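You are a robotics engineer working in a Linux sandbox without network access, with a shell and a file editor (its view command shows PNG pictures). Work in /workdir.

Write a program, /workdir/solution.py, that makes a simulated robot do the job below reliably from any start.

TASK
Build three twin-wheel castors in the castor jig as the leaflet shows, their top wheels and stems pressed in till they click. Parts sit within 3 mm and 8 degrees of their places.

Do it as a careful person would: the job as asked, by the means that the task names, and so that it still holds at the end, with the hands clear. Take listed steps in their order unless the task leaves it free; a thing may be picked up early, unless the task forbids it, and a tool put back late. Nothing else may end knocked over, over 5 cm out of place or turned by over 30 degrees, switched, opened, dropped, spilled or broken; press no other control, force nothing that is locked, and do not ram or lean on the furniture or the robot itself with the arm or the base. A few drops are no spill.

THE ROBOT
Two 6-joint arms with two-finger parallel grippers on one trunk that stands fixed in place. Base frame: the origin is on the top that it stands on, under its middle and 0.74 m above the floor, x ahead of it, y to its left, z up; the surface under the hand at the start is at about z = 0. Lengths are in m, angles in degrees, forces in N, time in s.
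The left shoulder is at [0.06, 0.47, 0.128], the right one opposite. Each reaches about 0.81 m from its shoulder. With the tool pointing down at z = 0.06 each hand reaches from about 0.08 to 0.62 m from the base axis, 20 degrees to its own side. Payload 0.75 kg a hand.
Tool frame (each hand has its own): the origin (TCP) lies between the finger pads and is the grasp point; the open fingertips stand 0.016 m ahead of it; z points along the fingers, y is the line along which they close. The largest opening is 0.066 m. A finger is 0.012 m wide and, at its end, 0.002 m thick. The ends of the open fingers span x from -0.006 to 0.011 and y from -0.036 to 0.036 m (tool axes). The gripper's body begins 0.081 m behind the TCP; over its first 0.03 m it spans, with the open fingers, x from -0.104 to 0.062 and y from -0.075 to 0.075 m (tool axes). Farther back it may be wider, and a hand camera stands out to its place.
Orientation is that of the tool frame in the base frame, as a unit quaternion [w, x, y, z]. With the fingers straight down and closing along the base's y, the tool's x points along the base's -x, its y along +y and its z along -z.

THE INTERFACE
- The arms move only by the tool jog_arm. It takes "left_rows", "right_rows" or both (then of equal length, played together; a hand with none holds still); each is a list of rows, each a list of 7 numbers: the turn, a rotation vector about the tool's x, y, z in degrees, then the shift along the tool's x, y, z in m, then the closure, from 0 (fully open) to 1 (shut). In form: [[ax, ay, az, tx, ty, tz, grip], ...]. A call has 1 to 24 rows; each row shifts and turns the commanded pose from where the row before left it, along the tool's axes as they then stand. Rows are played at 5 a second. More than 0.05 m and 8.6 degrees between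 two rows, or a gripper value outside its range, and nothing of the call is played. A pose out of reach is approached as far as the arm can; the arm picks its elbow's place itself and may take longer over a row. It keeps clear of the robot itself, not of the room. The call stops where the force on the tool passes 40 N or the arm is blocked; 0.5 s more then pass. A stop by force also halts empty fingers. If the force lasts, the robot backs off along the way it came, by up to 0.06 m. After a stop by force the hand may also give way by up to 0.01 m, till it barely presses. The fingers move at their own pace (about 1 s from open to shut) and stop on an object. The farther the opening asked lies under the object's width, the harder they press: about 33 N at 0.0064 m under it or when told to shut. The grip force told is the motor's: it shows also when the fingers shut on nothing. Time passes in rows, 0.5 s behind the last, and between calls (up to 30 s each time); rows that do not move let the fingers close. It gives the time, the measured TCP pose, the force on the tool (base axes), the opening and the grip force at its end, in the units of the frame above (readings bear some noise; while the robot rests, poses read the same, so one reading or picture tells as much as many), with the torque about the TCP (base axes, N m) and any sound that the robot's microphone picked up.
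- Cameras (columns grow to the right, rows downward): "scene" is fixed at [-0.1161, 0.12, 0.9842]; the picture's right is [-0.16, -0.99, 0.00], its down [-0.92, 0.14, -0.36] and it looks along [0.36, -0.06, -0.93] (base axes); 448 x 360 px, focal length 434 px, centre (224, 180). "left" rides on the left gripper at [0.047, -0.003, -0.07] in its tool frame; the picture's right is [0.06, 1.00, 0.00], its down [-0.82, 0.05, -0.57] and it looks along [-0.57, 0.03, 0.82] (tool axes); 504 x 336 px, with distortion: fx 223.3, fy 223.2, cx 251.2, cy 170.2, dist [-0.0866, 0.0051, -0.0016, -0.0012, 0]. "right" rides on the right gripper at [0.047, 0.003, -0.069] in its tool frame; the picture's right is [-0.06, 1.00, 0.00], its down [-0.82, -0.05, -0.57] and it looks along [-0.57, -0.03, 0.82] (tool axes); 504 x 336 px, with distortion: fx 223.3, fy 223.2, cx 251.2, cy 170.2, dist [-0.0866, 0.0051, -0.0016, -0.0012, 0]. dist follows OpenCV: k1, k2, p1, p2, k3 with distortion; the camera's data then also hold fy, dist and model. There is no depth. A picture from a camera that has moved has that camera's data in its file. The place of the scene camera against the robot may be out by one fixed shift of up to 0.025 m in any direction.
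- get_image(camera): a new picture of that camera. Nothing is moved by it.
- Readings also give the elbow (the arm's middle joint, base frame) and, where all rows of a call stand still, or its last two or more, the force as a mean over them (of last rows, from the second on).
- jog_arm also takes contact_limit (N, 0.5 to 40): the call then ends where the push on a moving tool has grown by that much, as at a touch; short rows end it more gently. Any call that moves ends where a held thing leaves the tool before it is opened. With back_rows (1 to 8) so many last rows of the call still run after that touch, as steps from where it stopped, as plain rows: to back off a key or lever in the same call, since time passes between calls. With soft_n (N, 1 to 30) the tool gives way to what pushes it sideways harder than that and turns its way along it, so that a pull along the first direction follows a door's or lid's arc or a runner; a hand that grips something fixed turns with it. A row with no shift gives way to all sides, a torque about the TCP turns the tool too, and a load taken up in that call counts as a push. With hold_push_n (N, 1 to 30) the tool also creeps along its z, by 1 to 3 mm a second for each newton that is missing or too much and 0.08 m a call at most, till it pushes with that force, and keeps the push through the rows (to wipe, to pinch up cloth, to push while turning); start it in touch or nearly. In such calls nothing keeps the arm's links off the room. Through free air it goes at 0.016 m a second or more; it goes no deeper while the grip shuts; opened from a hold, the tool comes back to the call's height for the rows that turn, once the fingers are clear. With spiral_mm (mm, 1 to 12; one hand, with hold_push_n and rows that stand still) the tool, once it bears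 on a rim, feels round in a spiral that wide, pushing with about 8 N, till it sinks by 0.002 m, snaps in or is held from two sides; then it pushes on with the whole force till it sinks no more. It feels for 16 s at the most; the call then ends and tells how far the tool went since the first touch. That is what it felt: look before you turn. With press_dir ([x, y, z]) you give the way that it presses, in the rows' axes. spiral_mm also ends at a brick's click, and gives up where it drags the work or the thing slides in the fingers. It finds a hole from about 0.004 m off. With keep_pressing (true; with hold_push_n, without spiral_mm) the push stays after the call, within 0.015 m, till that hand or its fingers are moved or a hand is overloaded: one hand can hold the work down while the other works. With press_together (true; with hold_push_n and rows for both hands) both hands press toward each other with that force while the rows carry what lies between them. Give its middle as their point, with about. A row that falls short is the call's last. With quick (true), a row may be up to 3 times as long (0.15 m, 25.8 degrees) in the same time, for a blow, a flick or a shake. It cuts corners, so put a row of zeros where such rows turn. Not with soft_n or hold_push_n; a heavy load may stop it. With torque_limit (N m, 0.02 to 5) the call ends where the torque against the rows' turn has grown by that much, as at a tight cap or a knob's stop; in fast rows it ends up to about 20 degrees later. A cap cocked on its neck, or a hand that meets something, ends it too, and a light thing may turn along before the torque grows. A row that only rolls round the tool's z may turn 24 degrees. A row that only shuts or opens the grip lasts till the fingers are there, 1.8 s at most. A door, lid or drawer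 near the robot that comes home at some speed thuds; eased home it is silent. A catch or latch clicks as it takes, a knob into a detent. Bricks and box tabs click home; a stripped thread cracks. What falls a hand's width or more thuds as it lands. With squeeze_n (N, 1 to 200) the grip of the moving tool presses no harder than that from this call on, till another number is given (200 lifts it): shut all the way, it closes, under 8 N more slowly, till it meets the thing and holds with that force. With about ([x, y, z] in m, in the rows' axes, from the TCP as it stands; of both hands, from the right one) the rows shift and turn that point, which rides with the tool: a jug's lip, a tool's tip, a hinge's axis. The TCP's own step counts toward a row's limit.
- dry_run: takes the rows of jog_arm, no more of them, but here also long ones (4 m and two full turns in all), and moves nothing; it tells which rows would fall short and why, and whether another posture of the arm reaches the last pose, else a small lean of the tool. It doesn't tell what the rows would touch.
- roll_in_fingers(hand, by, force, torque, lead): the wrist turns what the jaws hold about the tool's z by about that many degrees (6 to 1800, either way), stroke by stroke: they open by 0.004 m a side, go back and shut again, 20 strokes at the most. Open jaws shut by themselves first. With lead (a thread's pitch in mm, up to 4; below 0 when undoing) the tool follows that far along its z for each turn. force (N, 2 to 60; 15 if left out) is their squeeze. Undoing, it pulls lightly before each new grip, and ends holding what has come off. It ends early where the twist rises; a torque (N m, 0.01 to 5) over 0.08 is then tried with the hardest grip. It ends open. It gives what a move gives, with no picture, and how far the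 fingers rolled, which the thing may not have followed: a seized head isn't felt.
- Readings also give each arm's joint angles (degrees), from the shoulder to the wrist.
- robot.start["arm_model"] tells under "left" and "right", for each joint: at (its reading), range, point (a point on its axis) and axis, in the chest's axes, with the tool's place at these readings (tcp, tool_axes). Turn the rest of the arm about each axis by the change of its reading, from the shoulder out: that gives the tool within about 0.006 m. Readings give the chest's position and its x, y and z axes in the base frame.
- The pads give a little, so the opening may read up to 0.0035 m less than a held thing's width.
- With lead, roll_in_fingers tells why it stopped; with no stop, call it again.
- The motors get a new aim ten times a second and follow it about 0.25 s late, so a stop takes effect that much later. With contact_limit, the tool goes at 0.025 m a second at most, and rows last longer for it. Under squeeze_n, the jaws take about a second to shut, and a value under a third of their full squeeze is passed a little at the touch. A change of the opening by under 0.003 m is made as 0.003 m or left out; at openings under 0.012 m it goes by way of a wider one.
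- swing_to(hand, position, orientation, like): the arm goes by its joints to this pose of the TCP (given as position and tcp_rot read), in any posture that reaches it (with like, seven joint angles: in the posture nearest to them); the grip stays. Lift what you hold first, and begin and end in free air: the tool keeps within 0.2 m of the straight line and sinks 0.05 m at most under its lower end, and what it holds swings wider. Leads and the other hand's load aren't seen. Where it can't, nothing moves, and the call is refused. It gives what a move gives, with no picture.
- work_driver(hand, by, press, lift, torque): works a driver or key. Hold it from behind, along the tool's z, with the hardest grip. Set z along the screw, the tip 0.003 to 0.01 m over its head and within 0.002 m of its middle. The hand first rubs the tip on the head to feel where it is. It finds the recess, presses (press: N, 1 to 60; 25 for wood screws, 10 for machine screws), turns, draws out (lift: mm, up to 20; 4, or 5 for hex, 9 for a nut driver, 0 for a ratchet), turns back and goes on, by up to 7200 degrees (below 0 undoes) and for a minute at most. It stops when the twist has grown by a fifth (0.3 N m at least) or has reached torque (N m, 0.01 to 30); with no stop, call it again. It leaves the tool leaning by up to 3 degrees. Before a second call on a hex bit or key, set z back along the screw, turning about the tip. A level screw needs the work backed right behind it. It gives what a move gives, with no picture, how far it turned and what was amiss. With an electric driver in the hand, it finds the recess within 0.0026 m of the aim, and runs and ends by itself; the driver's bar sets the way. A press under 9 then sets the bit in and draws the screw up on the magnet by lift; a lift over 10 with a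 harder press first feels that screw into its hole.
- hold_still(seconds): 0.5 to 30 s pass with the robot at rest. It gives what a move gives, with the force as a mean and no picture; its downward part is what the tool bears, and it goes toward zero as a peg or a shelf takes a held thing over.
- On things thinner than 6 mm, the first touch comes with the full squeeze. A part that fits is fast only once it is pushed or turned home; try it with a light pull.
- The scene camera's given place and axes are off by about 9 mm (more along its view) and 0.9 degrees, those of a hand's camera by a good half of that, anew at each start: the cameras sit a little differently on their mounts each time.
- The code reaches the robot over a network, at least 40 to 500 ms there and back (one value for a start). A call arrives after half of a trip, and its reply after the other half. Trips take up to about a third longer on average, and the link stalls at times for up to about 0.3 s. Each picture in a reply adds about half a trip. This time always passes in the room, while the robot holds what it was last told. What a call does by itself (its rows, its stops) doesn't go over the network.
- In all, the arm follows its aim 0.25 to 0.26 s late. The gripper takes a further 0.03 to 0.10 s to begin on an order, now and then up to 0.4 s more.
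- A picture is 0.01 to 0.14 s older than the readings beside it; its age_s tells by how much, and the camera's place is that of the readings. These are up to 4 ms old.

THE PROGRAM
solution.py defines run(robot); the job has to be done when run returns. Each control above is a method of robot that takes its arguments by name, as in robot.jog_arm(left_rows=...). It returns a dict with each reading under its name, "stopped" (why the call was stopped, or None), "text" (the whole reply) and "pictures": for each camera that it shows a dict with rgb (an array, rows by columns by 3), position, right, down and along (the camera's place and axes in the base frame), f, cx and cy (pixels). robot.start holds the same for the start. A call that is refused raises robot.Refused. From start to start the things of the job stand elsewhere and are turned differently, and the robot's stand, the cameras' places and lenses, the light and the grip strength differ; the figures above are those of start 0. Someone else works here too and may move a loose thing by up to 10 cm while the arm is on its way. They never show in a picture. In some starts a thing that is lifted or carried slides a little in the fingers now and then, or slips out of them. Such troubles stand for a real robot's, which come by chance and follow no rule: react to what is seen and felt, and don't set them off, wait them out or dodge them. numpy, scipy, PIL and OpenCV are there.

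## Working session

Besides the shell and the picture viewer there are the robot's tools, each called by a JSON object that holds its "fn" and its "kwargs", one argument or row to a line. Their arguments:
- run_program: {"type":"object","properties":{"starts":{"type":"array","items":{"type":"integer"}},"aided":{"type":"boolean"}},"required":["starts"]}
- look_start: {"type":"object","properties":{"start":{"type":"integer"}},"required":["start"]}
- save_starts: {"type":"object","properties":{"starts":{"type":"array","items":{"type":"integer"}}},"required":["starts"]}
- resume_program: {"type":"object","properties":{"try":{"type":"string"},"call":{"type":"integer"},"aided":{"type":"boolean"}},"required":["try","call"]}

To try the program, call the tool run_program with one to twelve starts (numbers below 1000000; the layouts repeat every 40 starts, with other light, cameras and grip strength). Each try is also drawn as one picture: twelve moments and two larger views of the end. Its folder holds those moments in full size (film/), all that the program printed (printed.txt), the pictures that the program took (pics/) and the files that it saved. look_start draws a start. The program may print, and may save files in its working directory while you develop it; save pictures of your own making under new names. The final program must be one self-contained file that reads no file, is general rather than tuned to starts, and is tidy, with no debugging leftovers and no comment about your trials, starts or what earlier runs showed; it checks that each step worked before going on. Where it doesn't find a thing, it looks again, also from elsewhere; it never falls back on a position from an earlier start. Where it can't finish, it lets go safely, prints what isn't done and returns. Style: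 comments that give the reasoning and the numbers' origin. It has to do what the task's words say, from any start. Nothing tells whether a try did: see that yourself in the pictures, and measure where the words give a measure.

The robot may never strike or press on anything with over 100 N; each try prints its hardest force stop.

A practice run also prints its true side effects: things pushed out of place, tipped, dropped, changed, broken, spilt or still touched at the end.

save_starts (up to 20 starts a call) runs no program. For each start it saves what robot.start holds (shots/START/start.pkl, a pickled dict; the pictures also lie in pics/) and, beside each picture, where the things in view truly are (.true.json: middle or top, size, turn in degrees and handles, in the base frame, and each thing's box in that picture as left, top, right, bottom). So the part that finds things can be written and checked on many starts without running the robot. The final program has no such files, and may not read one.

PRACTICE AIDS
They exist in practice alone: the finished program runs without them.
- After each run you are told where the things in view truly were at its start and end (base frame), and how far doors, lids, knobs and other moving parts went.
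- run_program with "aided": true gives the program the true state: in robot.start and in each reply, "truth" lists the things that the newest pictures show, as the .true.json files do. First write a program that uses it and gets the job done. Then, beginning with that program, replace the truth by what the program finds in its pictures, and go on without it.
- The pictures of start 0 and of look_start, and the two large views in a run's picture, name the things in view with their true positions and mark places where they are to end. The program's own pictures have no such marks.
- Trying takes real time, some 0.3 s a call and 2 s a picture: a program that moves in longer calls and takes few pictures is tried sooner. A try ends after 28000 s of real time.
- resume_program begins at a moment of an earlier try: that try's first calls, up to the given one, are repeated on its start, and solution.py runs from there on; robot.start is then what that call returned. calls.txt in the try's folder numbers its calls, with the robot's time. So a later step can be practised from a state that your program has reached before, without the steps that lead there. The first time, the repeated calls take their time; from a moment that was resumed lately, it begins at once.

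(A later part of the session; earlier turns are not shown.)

```bash
cd /workdir && cat src/e_*.py src/f_*.py src/g_*.py
```

```text
# ---------------------------------------------------------------------------------------------
# One Kalman filter holds all that is unknown: the errors of both arms and the poses of the things.
# ---------------------------------------------------------------------------------------------

def spread(shift_mm, turn_degrees):
    """The six standard deviations of a pose."""
    return np.r_[np.broadcast_to(shift_mm, 3) * MM, np.broadcast_to(turn_degrees, 3) * DEG]


def covariance_of(deviations, axes=np.eye(3)):
    """The covariance of a pose whose deviations are given along other axes (the columns of `axes`)."""
    factor = np.kron(np.eye(2), axes) * deviations
    return factor @ factor.T


class Unknown:
    """A vector or a pose, with its rows in the filter's covariance."""

    def __init__(self, value, rows):
        self.value, self.rows = value, rows
        self.block = np.ix_(rows, rows)

    def moved(self, change):
        return changed(self.value, change) if self.value.ndim == 2 else self.value + change


class Filter:
    def __init__(self):
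        self.unknowns = []
        self.covariance = np.zeros((0, 0))

    def add(self, value, covariance):
        unknown = Unknown(np.array(value, float), len(self.covariance) + np.arange(len(covariance)))
        self.unknowns.append(unknown)
        self.covariance = np.pad(self.covariance, (0, len(covariance)))
        self.loosen(unknown, covariance)
        return unknown

    def loosen(self, unknown, covariance):
        self.covariance[unknown.block] += covariance

    def fade(self, unknown, kept, covariance):
        """Forgets all but a share of an unknown whose mean is zero and whose covariance is given."""
        unknown.value = unknown.value * kept
        self.covariance[unknown.rows] *= kept
        self.covariance[:, unknown.rows] *= kept
        self.loosen(unknown, covariance * (1 - kept ** 2))

    def linearised(self, function, unknowns):
        """A pose that depends on some unknowns, and its Jacobian."""
        value, jacobian = function(), np.zeros((6, len(self.covariance)))
        for unknown in unknowns:
            kept = unknown.value
            for row, step in zip(unknown.rows, np.eye(len(unknown.rows)) * 1e-6):
                unknown.value = unknown.moved(step)
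                jacobian[:, row] = change_between(value, function()) / 1e-6
                unknown.value = kept
        return value, jacobian

    def redefine(self, unknown, function, unknowns):
        unknown.value, jacobian = self.linearised(function, unknowns)
        self.covariance[unknown.rows] = jacobian @ self.covariance
        self.covariance[:, unknown.rows] = self.covariance @ jacobian.T

    def adjust(self, measurements):
        """Works in poses that lie too far from the belief for one linear step: all at once, by Gauss and Newton.

        Each is (function, measured value, covariance). One that contradicts the others counts for less.
        """
        starts, change = [unknown.value for unknown in self.unknowns], np.zeros(len(self.covariance))
        for tolerated in (np.inf, np.inf, 300, 100, 30, 30):
            information, pull = 0, 0
            for function, measured, covariance in measurements:
                value, jacobian = self.linearised(function, self.unknowns)
                miss, weight = change_between(value, measured), np.linalg.inv(covariance)
                weight /= 1 + miss @ weight @ miss / tolerated
                information += jacobian.T @ weight @ jacobian
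                pull += jacobian.T @ weight @ (miss + jacobian @ change)
            left = self.covariance @ np.linalg.inv(np.eye(len(change)) + information @ self.covariance)
            change = left @ pull
            for unknown, start in zip(self.unknowns, starts):
                unknown.value = start
                unknown.value = unknown.moved(change[unknown.rows])
        self.covariance = (left + left.T) / 2

    def update(self, jacobian, information, pull):
        cross = self.covariance @ jacobian.T
        gain = cross @ np.linalg.inv(np.eye(6) + information @ jacobian @ cross)
        change = gain @ pull
        for unknown in self.unknowns:
            unknown.value = unknown.moved(change[unknown.rows])
        left = self.covariance - gain @ information @ cross.T
        # A twentieth of each correction stays in doubt, for what the linearisation has missed.
        self.covariance = (left + left.T) / 2 + np.diag((change / 20) ** 2)


# ---------------------------------------------------------------------------------------------
# An arm: waist, shoulder, elbow, forearm roll, wrist pitch and wrist roll, all zero when it is
# stretched along x. The sizes and ranges are those of robot.start["arm_model"].
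# ---------------------------------------------------------------------------------------------

LINKS = np.array([.3059, .3, .1997])
JOINT_RANGE = np.array([[-150, -170, 20, -70, 22, -160], [150, -13, 150, 70, 120, 160]]) * DEG  # with a margin
DOWN = np.diag([-1., 1, -1])
TIPS = np.array([3.2, 0, 16]) * MM  # midway between the fingertips, in the tool's axes
PADS = TIPS - 6 * MM * Z            # where they bear on a part
FULL_OPENING = .066


def chain(joints, links=LINKS):
    """The elbow's and the wrist's place and the tool's pose, from the shoulder."""
    upper = turn(Z * joints[0]) @ turn(Y * joints[1])
    fore = upper @ turn(Y * joints[2])
    tool = fore @ turn(X * joints[3]) @ turn(Y * (joints[4] + np.pi / 2)) @ turn(Z * joints[5])
    elbow = links[0] * upper[:, 0]
    wrist = elbow + links[1] * fore[:, 0]
    return elbow, wrist, pose(wrist + links[2] * tool[:, 2], tool)


def solve_chain(tool, links=LINKS):
    """The joints, elbow up, for a pose given from the shoulder; NaN where it is out of reach."""
    wrist = tool[:3, 3] - links[2] * tool[:3, 2]
    span = np.linalg.norm(wrist)
    bend = (span ** 2 - links[0] ** 2 - links[1] ** 2) / (2 * links[0] * links[1])
    if abs(bend) > 1:
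        return np.full(6, np.nan)
    waist, elbow = heading(wrist), np.arccos(bend)
    shoulder = -np.arcsin(wrist[2] / span) - np.arctan2(links[1] * np.sin(elbow), links[0] + links[1] * bend)
    hand = (turn(Z * waist) @ turn(Y * (shoulder + elbow))).T @ tool[:3, :3]
    return np.array([waist, shoulder, elbow, np.arctan2(hand[1, 2], -hand[2, 2]),
                     np.arccos(np.clip(hand[0, 2], -1, 1)), np.arctan2(hand[0, 1], -hand[0, 0])])


def weight_levers(joints):
    """How hard the arm's own weight turns each joint, about 1 where the limb behind it is level."""
    fore = joints[1] + joints[2]
    hand_out = np.cos(fore) * np.cos(joints[4]) - np.sin(fore) * np.cos(joints[3]) * np.sin(joints[4])
    hand_aside = np.sin(joints[3]) * np.sin(joints[4])
    return np.array([0, np.cos(joints[1]) + .5 * np.cos(fore) + .15 * hand_out, np.cos(fore) + .3 * hand_out,
                     -hand_aside * np.cos(fore), hand_out, 0])


class ArmModel:
    """Where an arm's fingers and camera truly are, given what its motors read."""

    WOBBLE = covariance_of(spread(.4, .12))  # what the errors below leave unexplained; it changes with the posture

    def __init__(self, side, belief):
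        self.side, self.belief = side, belief
        self.sign = 1 if side == "left" else -1
        self.shoulder = np.array([.06, .47 * self.sign, .128])
        self.joints, self.opening, self.finger_looks = np.zeros(6), FULL_OPENING, 0
        self.offsets = belief.add(np.zeros(6), np.diag(np.array([1, 1, 1, 3, 3, 4]) * DEG) ** 2)
        self.sag = belief.add(np.zeros(6), np.eye(6) * (.5 * DEG) ** 2)
        self.links = belief.add(LINKS, np.eye(3) * (.7 * MM) ** 2)
        self.base = belief.add(pose(self.shoulder), covariance_of(spread([5, 3, 3], .2)))
        self.hand = belief.add(pose(), covariance_of(spread(.6, .4)))
        self.wobble = belief.add(np.zeros(6), self.WOBBLE)
        axes = turn(-Z * 3.44 * DEG * self.sign) @ turn(-Y * 35.1 * DEG) @ turn(Z * 90 * DEG)  # as the task gives them
        self.mount = belief.add(pose([.047, -.003 * self.sign, -.07], axes), covariance_of(spread([4, 4, 8], .7)))
        self.unknowns = [self.offsets, self.sag, self.links, self.base, self.hand, self.wobble, self.mount]

    def read(self, reply):
        w, *vector = reply[self.side + "_tcp_rot"]
        self.reading = pose(reply[self.side + "_position"], Rotation.from_quat([*vector, w]).as_matrix())
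        self.opening = reply[self.side + "_grip_width"]
        self.stand_at(solve_chain(shifted(self.reading, -self.shoulder)))

    def stand_at(self, joints):
        if np.isfinite(joints).all():
            self.belief.fade(self.wobble, np.exp(-np.linalg.norm(joints - self.joints)), self.WOBBLE)
            self.joints = joints

    def tool(self, joints=None):
        joints = self.joints if joints is None else joints
        true_joints = joints + self.offsets.value + self.sag.value * weight_levers(joints)
        return changed(self.base.value @ chain(true_joints, self.links.value)[2] @ self.hand.value, self.wobble.value)

    def camera(self, joints=None):
        return self.tool(joints) @ self.mount.value

    def joints_for(self, tool):
        """What the motors read when the tool truly has this pose; NaN where it is out of reach."""
        flange = inverse(self.base.value) @ tool @ inverse(changed(self.hand.value, self.wobble.value))
        joints = unbent = solve_chain(flange, self.links.value) - self.offsets.value
        for _ in range(2):
            joints = unbent - self.sag.value * weight_levers(joints)
        return joints

    def reaches(self, tool):
        joints = self.joints_for(tool)
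        return bool((joints > JOINT_RANGE[0]).all() and (joints < JOINT_RANGE[1]).all())

    def finger(self, side):
        """A finger's pose in the camera's frame."""
        return inverse(self.mount.value) @ pose(Y * side * self.opening / 2)


# ---------------------------------------------------------------------------------------------
# What stands where
# ---------------------------------------------------------------------------------------------

CELL = 3 * MM
TABLE_GRID = np.stack(np.meshgrid(np.arange(-.15, .8, CELL), np.arange(-.75, .75, CELL), [5 * MM], indexing="ij"), -1)[:, :, 0]


class Thing:
    """`local` is its pose on its `carrier`: the table (None), an ArmModel or another Thing."""

    def __init__(self, kind, local):
        self.kind, self.local, self.carrier, self.grasp = kind, local, None, None
        self.evidence = 0  # that a wheel has a pin, or that a stem points the way it is taken to

    def pose(self):
        if self.carrier is None:
            return self.local.value
        return (self.carrier.pose() if isinstance(self.carrier, Thing) else self.carrier.tool()) @ self.local.value

    def middle(self):
        return apply(self.pose(), self.kind.middle)

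    @property
    def unknowns(self):
        return [self.local] + (self.carrier.unknowns if self.carrier else [])

    @property
    def loose(self):
        return self.carrier is None and bool(self.kind.rests)

    def slack(self):
        """How it may have moved unnoticed: between two flat fingers, on the table, or by its play in the jig."""
        if isinstance(self.carrier, ArmModel):  # it slides under its weight, and swings about the pads
            back = inverse(self.local.value)
            down, axis = back[:3, :3] @ (self.carrier.tool()[2, :3] * [1, 0, 1]), back[:3, 1]
            moves = np.array([np.r_[down, 0 * down] * 4 * MM, np.r_[np.cross(apply(back, PADS), axis), axis] * 3 * DEG])
            return moves.T @ moves + covariance_of(spread(.25, .5))
        return on_table(self.pose(), 3, 8) if self.loose else on_table(self.pose(), 1, 2)


def on_table(frame, shift_mm, turn_degrees):
    """The covariance of a pose that may only slide and turn on the table."""
    return covariance_of(spread([shift_mm, shift_mm, .15], [.15, .15, turn_degrees]), frame[:3, :3].T)


def best_match(paleness, pale_boxes, wood_boxes):
    """Where a pattern of pale and wooden boxes (x0, x1, y0, y1 in mm) fits the table's map best.

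    The score is 2 for a perfect match and 0 on an even ground. Jig and leaflet face the robot, more or less.
    """
    half = 80
    cells = np.stack(np.meshgrid(*[np.arange(-half, half + 1) * CELL / MM] * 2, [0], indexing="ij"), -1)[:, :, 0]
    matches = []
    for angle in np.arange(-30, 31, 3) * DEG:
        x, y, _ = np.moveaxis(cells @ turn(Z * angle), -1, 0)
        pattern = 0
        for sign, boxes in ((1, pale_boxes), (-1, wood_boxes)):
            for x0, x1, y0, y1 in boxes:
                inside = (x > x0) & (x < x1) & (y > y0) & (y < y1)
                pattern = pattern + sign * inside / inside.sum() / len(boxes)
        scores = cv2.filter2D(paleness, -1, np.float32(pattern), borderType=cv2.BORDER_CONSTANT)
        cell = np.unravel_index(scores.argmax(), scores.shape)
        matches.append((scores[cell], pose(TABLE_GRID[cell] * [1, 1, 0], turn(Z * angle))))
    return max(matches, key=lambda match: match[0])


class World:
    def __init__(self):
        self.belief = Filter()
        self.things = []
        self.jig = self.leaflet = None
        self.furniture = robot_furniture()
        self.lost_at = []  # where parts have gone missing
        self.paleness = np.zeros(TABLE_GRID.shape[:2], np.float32)  # 1 pale, -1 wood, 0 other or not seen yet

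    def add(self, kind, frame, covariance):
        self.things.append(Thing(kind, self.belief.add(frame, covariance)))
        return self.things[-1]

    def calibrate(self, sightings):
        """Finds the jig's place and the arms' errors from (Look, Fit of the jig), then takes those pictures in."""
        look, fit = sightings[-1]
        rough = look.arm.camera(look.joints) @ fit.placed
        self.jig = self.add(JIG, pose(rough[:3, 3] * [1, 1, 0], turn(Z * heading(rough[:3, 0]))),
                            covariance_of(spread([50, 50, 0], [0, 0, 15])))
        self.belief.adjust([(lambda look=look: inverse(look.arm.camera(look.joints)) @ self.jig.pose(), fit.placed,
                             np.linalg.inv(fit.information + np.eye(6)) + covariance_of(spread(1, .3))) for look, fit in sightings])
        for look, _ in sightings:
            present = look.arm.joints
            look.arm.stand_at(look.joints)
            look.take_in()
            look.arm.stand_at(present)

    def loose(self, kind):
        return [thing for thing in self.things if thing.kind is kind and thing.loose]

    def lose(self, thing):
        if thing in self.things:
            self.things.remove(thing)
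            self.lost_at.append(thing.middle())

    def hand_to(self, thing, carrier, covariance):
        """From now on the thing rides with another carrier; the change may have moved it by `covariance`."""
        anchor = Thing(None, Unknown(pose(), []))
        anchor.carrier = carrier
        self.belief.redefine(thing.local, lambda: inverse(anchor.pose()) @ thing.pose(), thing.unknowns + anchor.unknowns)
        self.belief.loosen(thing.local, covariance)
        thing.carrier = carrier

    def square_in_fingers(self, thing, meant):
        """Shutting fingers bring a part to their middle and lay its sides flat on their own."""
        def offset():
            local = thing.local.value
            return pose(local[:3, 3] - meant[:3, 3], local[:3, :3] @ meant[:3, :3].T)

        self.belief.loosen(thing.local, covariance_of(spread([0, 2, 0], [3, 0, 3]), thing.local.value[:3, :3].T))
        value, jacobian = self.belief.linearised(offset, [thing.local])
        information = np.diag(1 / spread([np.inf, .3, np.inf], [.7, np.inf, 1.5]) ** 2)
        self.belief.update(jacobian, information, information @ change_between(value, pose()))

    def seat(self, thing, carrier, local, covariance):
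        self.belief.redefine(thing.local, lambda: local, [])
        self.belief.loosen(thing.local, covariance)
        thing.carrier = carrier


class Look:
    """One picture from a hand's camera, worked into the world. `measured` lists the things it has shown."""

    def __init__(self, world, arm, picture):
        self.world, self.belief, self.arm, self.view = world, world.belief, arm, View(picture)
        if arm.opening > FULL_OPENING - .3 * MM and arm.finger_looks < 4:
            self.measure_fingers()
        self.fingers = [(kind.shape, arm.finger(side)) for side, kind in FINGERS.items()]
        self.behind_fingers = np.any([self.view.silhouette(*finger, 2) for finger in self.fingers], axis=0)
        self.joints, self.measured = arm.joints, []

    def take_in(self):
        for thing in list(self.world.things):
            if thing not in self.measured:
                self.follow(thing)
        paleness = self.table_map(self.behind_fingers | self.view.silhouette(JIG.shape, self.placed(self.world.jig), 2))
        self.world.paleness = np.where(paleness != 0, paleness, self.world.paleness)
        if self.world.leaflet is None:
            self.find_leaflet()
        self.discover()

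    def placed(self, thing):
        return inverse(self.arm.camera()) @ thing.pose()

    def blockers(self, kind, placed, itself=None):
        """The fingers, and the things that lie in about the same direction as one that stands at `placed`."""
        def cone(other_kind, other_placed):
            middle = apply(other_placed, other_kind.middle)
            ratio = other_kind.radius / np.linalg.norm(middle)
            return unit(middle), np.arcsin(ratio) if ratio < 1 else np.pi

        found, back, (axis, width) = list(self.fingers), inverse(self.arm.camera()), cone(kind, placed)
        for other in self.world.things:
            other_placed = back @ other.pose()
            other_axis, other_width = cone(other.kind, other_placed)
            if other is not itself and np.arccos(np.clip(axis @ other_axis, -1, 1)) < width + other_width + .05:
                found.append((other.kind.shape, other_placed))
        return found

    def fit(self, thing, slack=0, start=None):
        guess, jacobian = self.belief.linearised(lambda: self.placed(thing), set(thing.unknowns + self.arm.unknowns))
        covariance = jacobian @ self.belief.covariance @ jacobian.T + slack
        doubtful = 13 * MM if thing.carrier and thing.kind is not STEM else -np.inf  # the upper rims lie just above this
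        at_hand = thing.carrier or np.linalg.norm(thing.middle() - apply(self.arm.tool(), PADS)) < 15 * MM
        shape = thing.kind.when_held if at_hand else thing.kind.shape
        return Fit(self.view, shape, guess, covariance, self.blockers(thing.kind, guess, thing), start, doubtful), jacobian

    def accept(self, thing, fit, jacobian):
        trust = .02 if thing.kind is LEAFLET else 1  # its shape is only roughly known
        self.belief.update(jacobian, trust * fit.information, trust * fit.pull)
        self.measured.append(thing)
        if thing.loose and thing.kind.colour == BLUE:
            thing.evidence += self.pin_evidence(fit.placed)
            thing.kind = AXLE_WHEEL if thing.evidence > 0 else SNAP_WHEEL
        if fit.shape is STEM.shape:
            self.check_direction(thing, fit)

    def check_direction(self, stem, fit):
        """A stem's outline is much the same either way round, but its collar is off the middle."""
        about = pose(rotation=turn(X * np.pi))
        other = Fit(self.view, STEM.shape, fit.placed @ about, on_table(stem.pose(), 1, 2), fit.blockers)
        stem.evidence += (fit.detail - other.detail) / fit.placed[2, 3] ** 2
        if stem.evidence < 0:
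            self.belief.redefine(stem.local, lambda: stem.local.value @ about, [stem.local])
            stem.evidence *= -1

    def follow(self, thing):
        """Measures a known thing. If it isn't quite where it was, it may have slid; if bare wood shows, it's gone."""
        if thing.kind.rests and not self.view.contains(self.view.pixels(apply(self.placed(thing), thing.kind.middle)), 0):
            return
        fit, jacobian = self.fit(thing)
        if fit.length < 15:
            return
        if thing.kind.rests and (fit.support < .8 or fit.surprise > 12):
            slack = thing.slack()
            variances, axes = np.linalg.eigh(slack[:3, :3])
            shifts = [0 * X] + [axis * factor * variance ** .5 for variance, axis in zip(variances, axes.T)
                                for factor in (-2, -1, 1, 2) if variance > (2 * MM) ** 2]
            second = max((self.fit(thing, slack, self.placed(thing) @ pose(shift))[0] for shift in shifts), key=Fit.merit)
            if second.support > .7 and second.merit() > fit.merit() + .08:
                self.belief.loosen(thing.local, slack)
                fit = second
        if fit.support > .55 and fit.surprise < 40:
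            self.accept(thing, fit, jacobian)
        elif thing.loose and self.share(WOOD, thing.kind, self.placed(thing)) > .75:
            self.world.lose(thing)

    def share(self, material, kind, placed):
        """How much of a thing's silhouette shows a material."""
        covered = self.view.materials[self.view.silhouette(kind.shape, placed)]
        return (covered == material).sum() / (len(covered) + 5)

    def pin_evidence(self, placed):
        """Above zero where a steel pin's top shows over a wheel's middle, below where the background does."""
        spokes = Shape.spokes(12)
        pixels = self.view.pixels(apply(placed, np.stack([spokes * 1.7 * MM, spokes * 8 * MM]) + Z * (PIN_TOP - MM)))
        if not self.view.contains(pixels, 0).all():
            return 0
        columns, rows = np.rint(pixels).astype(int).transpose(2, 0, 1)
        top, around = np.isin(self.view.materials[rows, columns], (PALE, DARK)).mean(1)
        return (top - .3) / placed[2, 3] ** 2 if around < .5 and not self.behind_fingers[rows, columns].any() else 0

    def table_map(self, left_out):
        seen = apply(inverse(self.arm.camera()), TABLE_GRID)
        pixels = np.float32(self.view.pixels(seen))
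        paleness = np.float32(self.view.materials == PALE) - (self.view.materials == WOOD)
        paleness = cv2.remap(paleness * ~left_out, pixels[..., 0], pixels[..., 1], cv2.INTER_NEAREST)
        return paleness * ((seen[..., 2] > .02) & (np.linalg.norm(seen, axis=2) < 2.2 * self.arm.camera()[2, 3]))

    def measure_fingers(self):
        """The fingers' edges tell how the camera sits on its mount."""
        self.arm.finger_looks += 1
        for side, kind in FINGERS.items():
            guess, jacobian = self.belief.linearised(lambda: self.arm.finger(side), [self.arm.mount])
            fit = Fit(self.view, kind.shape, guess, jacobian @ self.belief.covariance @ jacobian.T, [])
            if fit.support > .6:
                self.belief.update(jacobian, fit.information, fit.pull)

    def find_jig(self):
        """The jig's Fit or None, found without trusting the arm's readings, which may be off by several degrees."""
        score, frame = best_match(self.table_map(self.behind_fingers), [(-47, 37, -135, 135)],
                                  [(-75, -55, -140, 140), (45, 65, -140, 140), (-50, 40, -170, -148), (-50, 40, 148, 170)])
        rough = Fit(self.view, JIG.shape, inverse(self.arm.camera()) @ frame, covariance_of(spread(15, 5)), self.fingers)
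        fit = Fit(self.view, JIG.shape, rough.placed, covariance_of(spread(3, 2)), self.fingers)
        return fit if score > 1.1 and fit.support > .85 and fit.length > 200 else None

    def find_leaflet(self):
        score, frame = best_match(self.world.paleness, [(5, 40, -200, 200)],
                                  [(-35, -8, -200, 200), (0, 30, -275, -230), (0, 30, 230, 275)])
        if score > 1.35:
            leaflet = Thing(LEAFLET, self.belief.add(frame, on_table(frame, 15, 4) + covariance_of(spread(1, [.2, 1, 0]))))
            fit, jacobian = self.fit(leaflet)
            if fit.support > .7 and fit.length > 80:
                self.world.leaflet = leaflet
                self.world.things.append(leaflet)
                self.accept(leaflet, fit, jacobian)

    def discover(self):
        """Tries the parts' shapes on each patch of colour that no known thing accounts for."""
        explained = self.behind_fingers.copy()
        for thing in self.world.things:
            if thing is not self.world.jig:
                explained |= self.view.silhouette(thing.kind.shape, self.placed(thing), 2)
        for kind in (SNAP_WHEEL, BUSH, YOKE, STEM):
            if kind is STEM:  # the jig is of steel too
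                explained |= self.view.silhouette(JIG.shape, self.placed(self.world.jig), 2)
            count, labels, stats, _ = cv2.connectedComponentsWithStats(np.uint8((self.view.materials == kind.colour) & ~explained))
            for label in range(1, count):
                if stats[label, cv2.CC_STAT_AREA] > 25:
                    self.try_patch(kind, labels == label, explained)

    def try_patch(self, kind, patch, explained):
        if kind is not YOKE:
            patch = cv2.fillConvexPoly(np.uint8(patch), cv2.convexHull(cv2.findNonZero(np.uint8(patch))), 1) > 0
        border = widened(patch, 4) & ~widened(patch, 1)
        if (self.view.materials[border] == WOOD).mean() < .45:  # as with the pictures in the leaflet
            return
        camera = self.arm.camera()

        def under(mask, height):
            ray = camera[:3, :3] @ self.view.rays(centroid(mask))
            return camera[:3, 3] + ray * (height - camera[2, 3]) / min(ray[2], -.05)

        def outline(frame):
            return self.view.silhouette(kind.shape, inverse(camera) @ frame)

        def overlap(frame):
            shown = outline(frame)
            return (shown & patch).sum() / (shown | patch).sum()

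        guesses = []
        for rest in kind.rests:
            height = apply(rest, kind.middle)[2]
            place = under(patch, height)
            if np.linalg.norm(place - camera[:3, 3]) > 1.9 * camera[2, 3] or self.world.furniture.distances(place[None]) < -3 * MM:
                continue
            for angle in [0] if kind.symmetric and abs(rest[2, 2]) > .99 else np.arange(0, 360, 15) * DEG:
                frame = pose(rotation=turn(Z * angle)) @ rest
                frame = shifted(frame, place - apply(frame, kind.middle))
                shown = outline(frame)
                if not .3 < patch.sum() / (shown.sum() + 1) < 2:
                    break
                guesses.append(shifted(frame, place - under(shown, height)))
        trials = []
        for frame in sorted(guesses, key=overlap)[-3:]:
            guess = inverse(camera) @ frame
            fit = Fit(self.view, kind.shape, guess, on_table(frame, 3, 8) + covariance_of(spread(.5, .3)), self.blockers(kind, guess))
            found = camera @ fit.placed
            if fit.support > .7 and fit.length > 20 and overlap(found) > .45:
                trials.append((fit.support + overlap(found), frame, fit.placed))
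        if trials:
            _, frame, placed = max(trials, key=lambda trial: trial[0])
            thing = self.world.add(kind, frame, on_table(frame, 6, 15))
            self.accept(thing, *self.fit(thing, start=placed))
```

```bash
cd /workdir && cat src/h_*.py src/i_*.py
```

```text
# ---------------------------------------------------------------------------------------------
# Moving an arm
# ---------------------------------------------------------------------------------------------

ROW_GRAIN = spread(.1, .01)                       # the robot rounds each row to this
STIFFNESS = np.array([80, 265, 220, 50, 55, 25])  # N m per radian, from the joints' lag under a known push
WAIST_TORQUE = 10                                 # N m; at a lag of over 8 degrees the robot calls the arm blocked


class Setback(Exception):
    """A step has not worked; it may be tried again."""


def hand_pose(tips, yaw=0, lean=0):
    """The tool's pose with its fingertips at a point, its camera looking along `yaw`, and leaning that way."""
    rotation = turn(Z * yaw) @ turn(-Y * lean) @ DOWN
    return pose(np.asarray(tips) - rotation @ TIPS, rotation)


class Arm(ArmModel):
    """Moves an arm whose joints hang behind their commands by their load and their friction."""

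    def __init__(self, robot, side, world):
        super().__init__(side, world.belief)
        self.robot, self.world = robot, world
        self.read(robot.start)
        self.command, self.closure = self.reading, 0
        self.trim = np.zeros(6)  # what the joints need beyond their usual lead, in about this posture
        self.held, self.heard = None, ""

    def look(self):
        look = Look(self.world, self, self.robot.get_image(camera=self.side)["pictures"][self.side])
        if self.world.jig:
            look.take_in()
        return look

    def lead(self, joints, directions):
        """How far each command has to lie from where its joint is to stop; with no direction, to rest unstrained."""
        load = weight_levers(joints)[1]
        droop = np.array([0, .15 + .92 * load, .55, 0, 0, 0]) * DEG
        friction = np.array([.3, .22 + .44 * load, .48, .12, .15, .3]) * DEG
        return directions * friction - droop + self.trim

    def aim(self, joints, directions=np.zeros(6)):
        return shifted(chain(joints + self.lead(joints, directions))[2], self.shoulder)

    def play(self, commands, **options):
        """Sends commanded poses as rows."""
        rows = []
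        for command in commands:
            step = change_between(self.command, command)
            count = int(max(np.linalg.norm(step[:3]) / .045, np.linalg.norm(step[3:]) / (8.4 * DEG))) + 1
            for left in range(count, 0, -1):
                step = np.round(change_between(self.command, command) / left / ROW_GRAIN) * ROW_GRAIN
                rows.append([*map(float, step[3:] / DEG), *map(float, step[:3]), self.closure])
                self.command = changed(self.command, step)
        for first in range(0, len(rows), 24):
            self.reply = self.robot.jog_arm(**{self.side + "_rows": rows[first:first + 24]}, **options)
            self.read(self.reply)
            self.heard += str(self.reply.get("heard") or "")
            if self.reply["stopped"]:
                self.command = self.reading  # the robot does the same at a stop
                break
        if self.held and self.opening < self.held.grasp.width - 5 * MM:
            thing, self.held = self.held, None
            self.world.lose(thing)
            raise Setback(f"the {thing.kind.name} has slipped from the fingers")

    def swing(self, tool):
        """Goes by the joints, in free air. It also sets the commanded pose, which rows only change."""
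        self.command = self.aim(self.joints_for(tool))
        *vector, w = Rotation.from_matrix(self.command[:3, :3]).as_quat().tolist()
        self.read(self.robot.swing_to(hand=self.side, position=self.command[:3, 3].tolist(), orientation=[w, *vector]))

    def line(self, start, end, step):
        """Poses on a straight line. The hand turns the way that keeps the wrist's roll within its range."""
        def parts(tool):
            lean = turn_onto(-Z, tool[:3, 2])
            waist = heading(tool[:3, 3] - LINKS[2] * tool[:3, 2] - self.shoulder)
            return np.r_[tool[:3, 3], turn_vector(lean), waist + wrapped(heading(-lean.T @ tool[:3, 0]) - waist)]

        first, last = parts(start), parts(end)
        count = int(max(np.linalg.norm((last - first)[:3]) / step, np.linalg.norm((last - first)[3:]) / (7 * DEG))) + 1
        return [pose(between[:3], turn(between[3:6]) @ turn(Z * between[6]) @ DOWN)
                for between in np.linspace(first, last, count + 1)[1:]]

    def drive(self, path):
        """Leads each joint along a path by its friction, and then lets it rest, so that it doesn't creep on."""
        commands, directions, before = [], np.zeros(6), self.joints
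        self.trim *= np.exp(-2 * np.linalg.norm(path[-1] - before))
        for joints in path:
            directions = np.clip(directions + (joints - before) / (.02 * DEG), -1, 1)
            commands.append(self.aim(joints, directions))
            before = joints
        self.play(commands + commands[-1:] * 2 + [self.aim(before)])
        stopped = self.reply["stopped"]
        if stopped:
            self.play([self.aim(self.joints)] * 5)  # time for the fingers to shut, if they are empty
            raise Setback(f"the {self.side} arm was {stopped}")

    def move(self, *tools, step=.035):
        corners = [self.tool(), *tools]
        path = [self.joints_for(tool) for pair in zip(corners, corners[1:]) for tool in self.line(*pair, step)]
        self.drive([joints for joints in path if np.isfinite(joints).all()] or [self.joints])

    def set_opening(self, opening):
        self.closure = float(np.clip(1 - opening / FULL_OPENING, 0, 1))
        self.play([self.command] * 3)

    def relax(self):
        self.play([self.aim(self.joints)] * 2)

    def error(self, target, point, joints=None):
        tool = self.tool(joints)
        return np.r_[apply(target, point) - apply(tool, point), turn_vector(target[:3, :3] @ tool[:3, :3].T)]

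    def steer(self, target, tolerance, point, push=np.zeros(3)):
        """One small move to a pose, judged at a point of the tool, there pushing with a force (N).

        Each start of a joint scatters by nearly a millimetre, so as few as possible are moved, and
        friction holds the others. Returns by how much each has fallen short.
        """
        miss = self.error(target, point)
        jacobian = np.stack([(miss - self.error(target, point, self.joints + nudge)) / 1e-5 for nudge in np.eye(6) * 1e-5], 1)
        weights = np.repeat([3, 1], 3) / tolerance
        choices = [[3, 4, *more] for count in range(5) for more in itertools.combinations((1, 0, 5, 2), count)]
        for moving in choices[-1:] if push.any() else choices:
            step = np.zeros(6)
            step[moving] = np.linalg.lstsq(jacobian[:, moving] * weights[:, None], miss * weights, rcond=None)[0]
            if (abs(miss - jacobian @ step) < .7 * tolerance).all():
                break
        wanted, strain = self.joints + step, push @ jacobian[:3] / STIFFNESS
        directions = np.clip((step + strain) / (np.array([.05, .05, .1, .2, .3, .2]) * DEG), -1, 1)
        aims = solve_chain(shifted(self.command, -self.shoulder))
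        aims[moving] = (wanted + strain + self.lead(wanted, directions))[moving]
        self.play([shifted(chain(aims)[2], self.shoulder)] * 2)
        return (wanted - self.joints) * (step != 0)

    def settle(self, target, tolerance, point=TIPS):
        """Steers in free air till the pose is met, and learns from what is missed each time."""
        for _ in range(6):
            if (abs(self.error(target, point)) < tolerance).all():
                break
            self.trim += .3 * np.clip(self.steer(target, tolerance, point), -.5 * DEG, .5 * DEG)


# ---------------------------------------------------------------------------------------------
# Choosing the hand, the grasp and the way
# ---------------------------------------------------------------------------------------------

CARRY_HEIGHT = .08  # of a part's foot or of empty fingertips; a finished castor stands 59 mm high
SURVEY_HEIGHT = .29  # above the leaflet's top edge
LEANS = np.array([0, 10, 18, 25, 32, -12, -22]) * DEG
ALL_ROUND = np.arange(0, 360, 15) * DEG
RELAY_COST, NO_WAY = 4, 1000


class Grasp:
    """The tool's pose in a part's frame. It holds as well after any of `spins` about the part's z."""

    def __init__(self, tool, width, spins, cost):
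        self.tool, self.width, self.spins, self.cost = tool, width * MM, spins, cost
        self.opening = min(FULL_OPENING, self.width + 12 * MM)

    def on(self, part, spin):
        return part @ pose(rotation=turn(Z * spin)) @ self.tool


def upright_grasps(tips, width, yaws=(0,), spins=ALL_ROUND):
    return [Grasp(hand_pose((tips + 5 * abs(lean) * Z) * MM, yaw * DEG, lean), width, spins, abs(lean) * 2 + 10 * lean ** 2)
            for yaw in yaws for lean in LEANS]


GRASPS = {
    AXLE_WHEEL: upright_grasps((0, 0, 20), 8),  # by the pin, so that the fingers stay clear of the nest's ring
    BUSH: upright_grasps((0, 0, 4), 14),
    # Between the round guard and one of the two flats that lie opposite it.
    YOKE: upright_grasps((-2, -.2, 3.5), 55, (0, 180), [0]) + upright_grasps((-7.5, -1.5, 3.5), 40.4, (-79, 101), [0]),
    SNAP_WHEEL: upright_grasps((0, 0, 3.5), 50),
    # By the collar, for the rack leaves no room behind it, and so far past the axis that it may slide a little.
    STEM: [Grasp(inverse(IN_RACK) @ hand_pose(np.array([-2.3, 0, 12.5]) * MM, yaw), 16, np.arange(-28, 29, 4) * DEG, cost)
           for yaw, cost in ((0, 0), (np.pi, 1))],
}
BY_SHANK = Grasp(inverse(IN_RACK) @ hand_pose(np.array([-10, 0, 17.4]) * MM), 10.5, [0], 0)


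def grasp_of(held):
    """The grasp as it truly is."""
    return Grasp(inverse(held.local.value), held.grasp.width / MM, held.grasp.spins, 0)


def hand_points(opening):
    """Points on the hand's skin in the tool's axes, and the room (m) that each wants around it."""
    half, points = opening / MM / 2, []
    for behind in (0, 4, 9, 15, 22, 30, 40, 52, 65):
        for x, y, side in itertools.product(np.linspace(-1.8 - .353 * behind, 8.2 + .21 * behind, 3 + behind // 15),
                                            (.1 * behind, 2.5 + .42 * behind), (-1, 1)):
            points.append((x, side * (half + y), 16 - behind))
    points += itertools.product((0, 22), (-half - 38, -half - 20, half + 20, half + 38), (-27, -50))  # the fingers' slides
    points += itertools.product((30, 47, 64), (-20, 0, 20), (-65,))                                   # the camera
    points += itertools.product(np.linspace(-104, 62, 8), np.linspace(-75, 75, 7), (-81, -125))       # the body
    points += [(*spoke[:2] * 55, z) for spoke in Shape.spokes(10) for z in (-160, -200, -240)]        # the wrist
    points = np.array(points) * MM
    return points, .06 * (TIPS[2] - points[:, 2])


class Planner:
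    def __init__(self, world, arms):
        self.world, self.arms = world, arms

    def clearance(self, tools, opening, ignore=(), held=None):
        """The least room (m) that the hand and what it holds have in any of these poses."""
        points, wanted = hand_points(opening)
        if held:
            load = apply(held.local.value, held.kind.corners)
            points, wanted = np.vstack([points, load]), np.r_[wanted, np.zeros(len(load))]
        points, wanted = np.vstack([apply(tool, points) for tool in tools]), np.tile(wanted, len(tools))
        room = [(points[:, 2] - wanted).min() * 4, (self.world.furniture.distances(points) - wanted).min()]
        for thing in self.world.things:
            near = np.linalg.norm(points - thing.middle(), axis=1) < thing.kind.radius + .04
            if thing is not held and thing not in ignore and near.any():
                distances = thing.kind.shape.distances(apply(inverse(thing.pose()), points[near]))
                room.append((distances - wanted[near]).min() - (8 * MM if thing.kind is LEAFLET else 0))
        return min(room)

    def best_spin(self, arm, grasp, part, ignore=()):
        """The cost and the spin of the best way to have a grasp on a part at this pose, coming from above."""
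        options = []
        for spin in grasp.spins:
            tool = grasp.on(part, spin)
            raised = shifted(tool, Z * max(.02, CARRY_HEIGHT - part[2, 3]))
            if arm.reaches(raised) and arm.reaches(tool):
                joints = arm.joints_for(tool)
                stretch = max(0, 55 * DEG - joints[2])  # a stretched arm has the most friction
                options.append((6 * stretch ** 2 + .25 * joints[5] ** 2 + 3 * (1 + tool[2, 2]), spin, tool, raised))
        best = np.inf, None
        for cost, spin, tool, raised in sorted(options, key=lambda option: option[0]):
            if cost > best[0]:
                break
            room = self.clearance([tool, shifted(tool, Z * .015), raised], grasp.opening, ignore)
            cost += 4 * max(0, 1 - room / (9 * MM)) ** 2
            if room > MM and cost < best[0]:
                best = cost, spin
        return best

    def route(self, arm, target):
        """The corners of the lowest way to a pose, up, across and down, that has room and is within reach."""
        start, routes = arm.tool(), []
        hub = np.array([.2, .2 * arm.sign, 0])  # between the leaflet, the mast and the arm's own foot
        for height, by_hub in itertools.product((0, .1, .125, .17, .24, .33), (False, True)):
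            corners = [shifted(tool, Z * max(0, height - tool[2, 3])) for tool in (start, target)]
            if by_hub:
                corners.insert(1, pose(hub + Z * corners[0][2, 3], turn(-Z * arm.sign) @ DOWN))
            across = [tool for pair in zip(corners, corners[1:]) for tool in arm.line(*pair, .015)]
            if all(np.isfinite(arm.joints_for(tool)).all() for tool in corners + across):
                opening = max(arm.opening, FULL_OPENING * (1 - arm.closure))
                routes.append((self.clearance(across, opening, held=arm.held), corners + [target]))
                if routes[-1][0] > 12 * MM:
                    break
        return max(routes, key=lambda route: route[0])[1] if routes else [target]

    def ways(self, kind, frame, ignore):
        """The cost of each hand and grasp for a part at a pose."""
        return {(arm, grasp): grasp.cost / 2 + self.best_spin(arm, grasp, frame, ignore)[0]
                for arm in self.arms for grasp in GRASPS[kind]}

    def choose(self, kind, castors):
        """The part to fetch next, its castor, the hand and the grasp.

        The parts are shared out among the castors so that as few as possible need setting down on the way.
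        """
        things = self.world.loose(kind)
        placing = {castor: self.ways(kind, castor.goal(kind), castor.nearby(kind)) for castor in castors}
        plans = {}
        for thing in things:
            taking = self.ways(kind, thing.pose(), [thing])
            for castor, costs in placing.items():
                relay = RELAY_COST + min(costs.values())
                way = min(taking, key=lambda way: taking[way] + min(costs[way], relay))
                plans[thing, castor] = min(taking[way] + min(costs[way], relay), NO_WAY), thing, castor, *way
        count = min(len(things), len(castors))
        shares = [[plans[pair] for pair in zip(some_things, some_castors)] for some_things in itertools.permutations(things, count)
                  for some_castors in itertools.combinations(castors, count)]
        cost, *plan = min(min(shares, key=lambda share: sum(plan[0] for plan in share)), key=lambda plan: plan[0])
        if cost >= NO_WAY:
            for thing in things:
                self.world.lose(thing)  # so that they are looked for anew
            raise Setback(f"no {kind.name} can be taken where it lies")
        return plan

    def spin_to_fit(self, arm, castor):
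        """How a hand is to turn what it holds for a castor; None if it had better set it down to be taken anew."""
        kind, ignore = arm.held.kind, castor.nearby(arm.held.kind) + [arm.held]
        cost, spin = self.best_spin(arm, grasp_of(arm.held), castor.goal(kind), ignore)
        return spin if cost < RELAY_COST or cost < RELAY_COST + 1 + min(self.ways(kind, castor.goal(kind), ignore).values()) else None

    def views_round(self, place):
        """Hands and views, as in the survey, that show a place and all within 0.1 m of it."""
        views = []
        for arm, yaw, lean in itertools.product(self.arms, range(-180, 180, 45), (0, 18)):
            tool = hand_pose(Z * SURVEY_HEIGHT, yaw * arm.sign * DEG, lean * DEG)
            camera = tool @ arm.mount.value
            ray = camera[:3, :3] @ [0, -.53, 1]  # the middle of what the fingers leave in view
            tool = shifted(tool, (place - camera[:3, 3] + ray * camera[2, 3] / ray[2]) * [1, 1, 0])
            if arm.reaches(tool) and self.clearance([tool], FULL_OPENING) > .01:
                x, y, _ = apply(tool, TIPS)
                views.append((np.linalg.norm(arm.joints_for(tool) - arm.joints), yaw * arm.sign % 180, arm, (x, y * arm.sign, yaw, lean)))
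        by_strip = {}
        for _, strip, arm, view in sorted(views, key=lambda view: view[0]):
            by_strip.setdefault(strip, (arm, view))
        return list(by_strip.values())

    def free_spots(self, kind):
        """Places on the table with room for a part and for the fingers around it."""
        spots = TABLE_GRID[::5, ::5][widened(self.world.paleness < 0, -3)[::5, ::5]]
        shapes = [(thing.kind.shape, thing.pose()) for thing in self.world.things if not isinstance(thing.carrier, Arm)]
        for shape, frame in shapes + [(self.world.furniture, pose())]:
            spots = spots[shape.distances(apply(inverse(frame), spots)) > kind.radius + 10 * MM]
        return spots * [1, 1, 0]

    def resting_place(self, arm, castor):
        """Where a hand is to set its part down so that it can then be taken to its castor."""
        kind, grasp = arm.held.kind, grasp_of(arm.held)
        onward = self.ways(kind, castor.goal(kind), castor.nearby(kind))
        taker = min(onward, key=onward.get)[0]
        spots = self.free_spots(kind)
        reach = np.max([abs(np.linalg.norm((spots - hand.shoulder)[:, :2], axis=1) - .35) for hand in (arm, taker)], axis=0)
        best = np.inf, None, None
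        for spot in spots[np.argsort(reach + .3 * np.linalg.norm(spots - [.25, 0, 0], axis=1))][:150]:
            for yaw in [0] if kind.symmetric else np.array([0, 35, -35]) * DEG:
                frame = pose(rotation=turn(Z * yaw))
                frame = shifted(frame, spot - apply(frame, kind.middle) * [1, 1, 0])
                cost, spin = self.best_spin(arm, grasp, frame, [arm.held])
                if cost < best[0]:
                    cost += min(way[1].cost / 2 + onward[way] + self.best_spin(*way, frame, [arm.held])[0]
                                for way in sorted(onward, key=onward.get)[:3]) - min(onward.values())
                    best = min(best, (cost, frame, spin), key=lambda option: option[0])
            if best[0] < 1.2:
                break
        if best[1] is None:
            raise Setback(f"there is no room to set the {kind.name} down")
        return best[1:]
```

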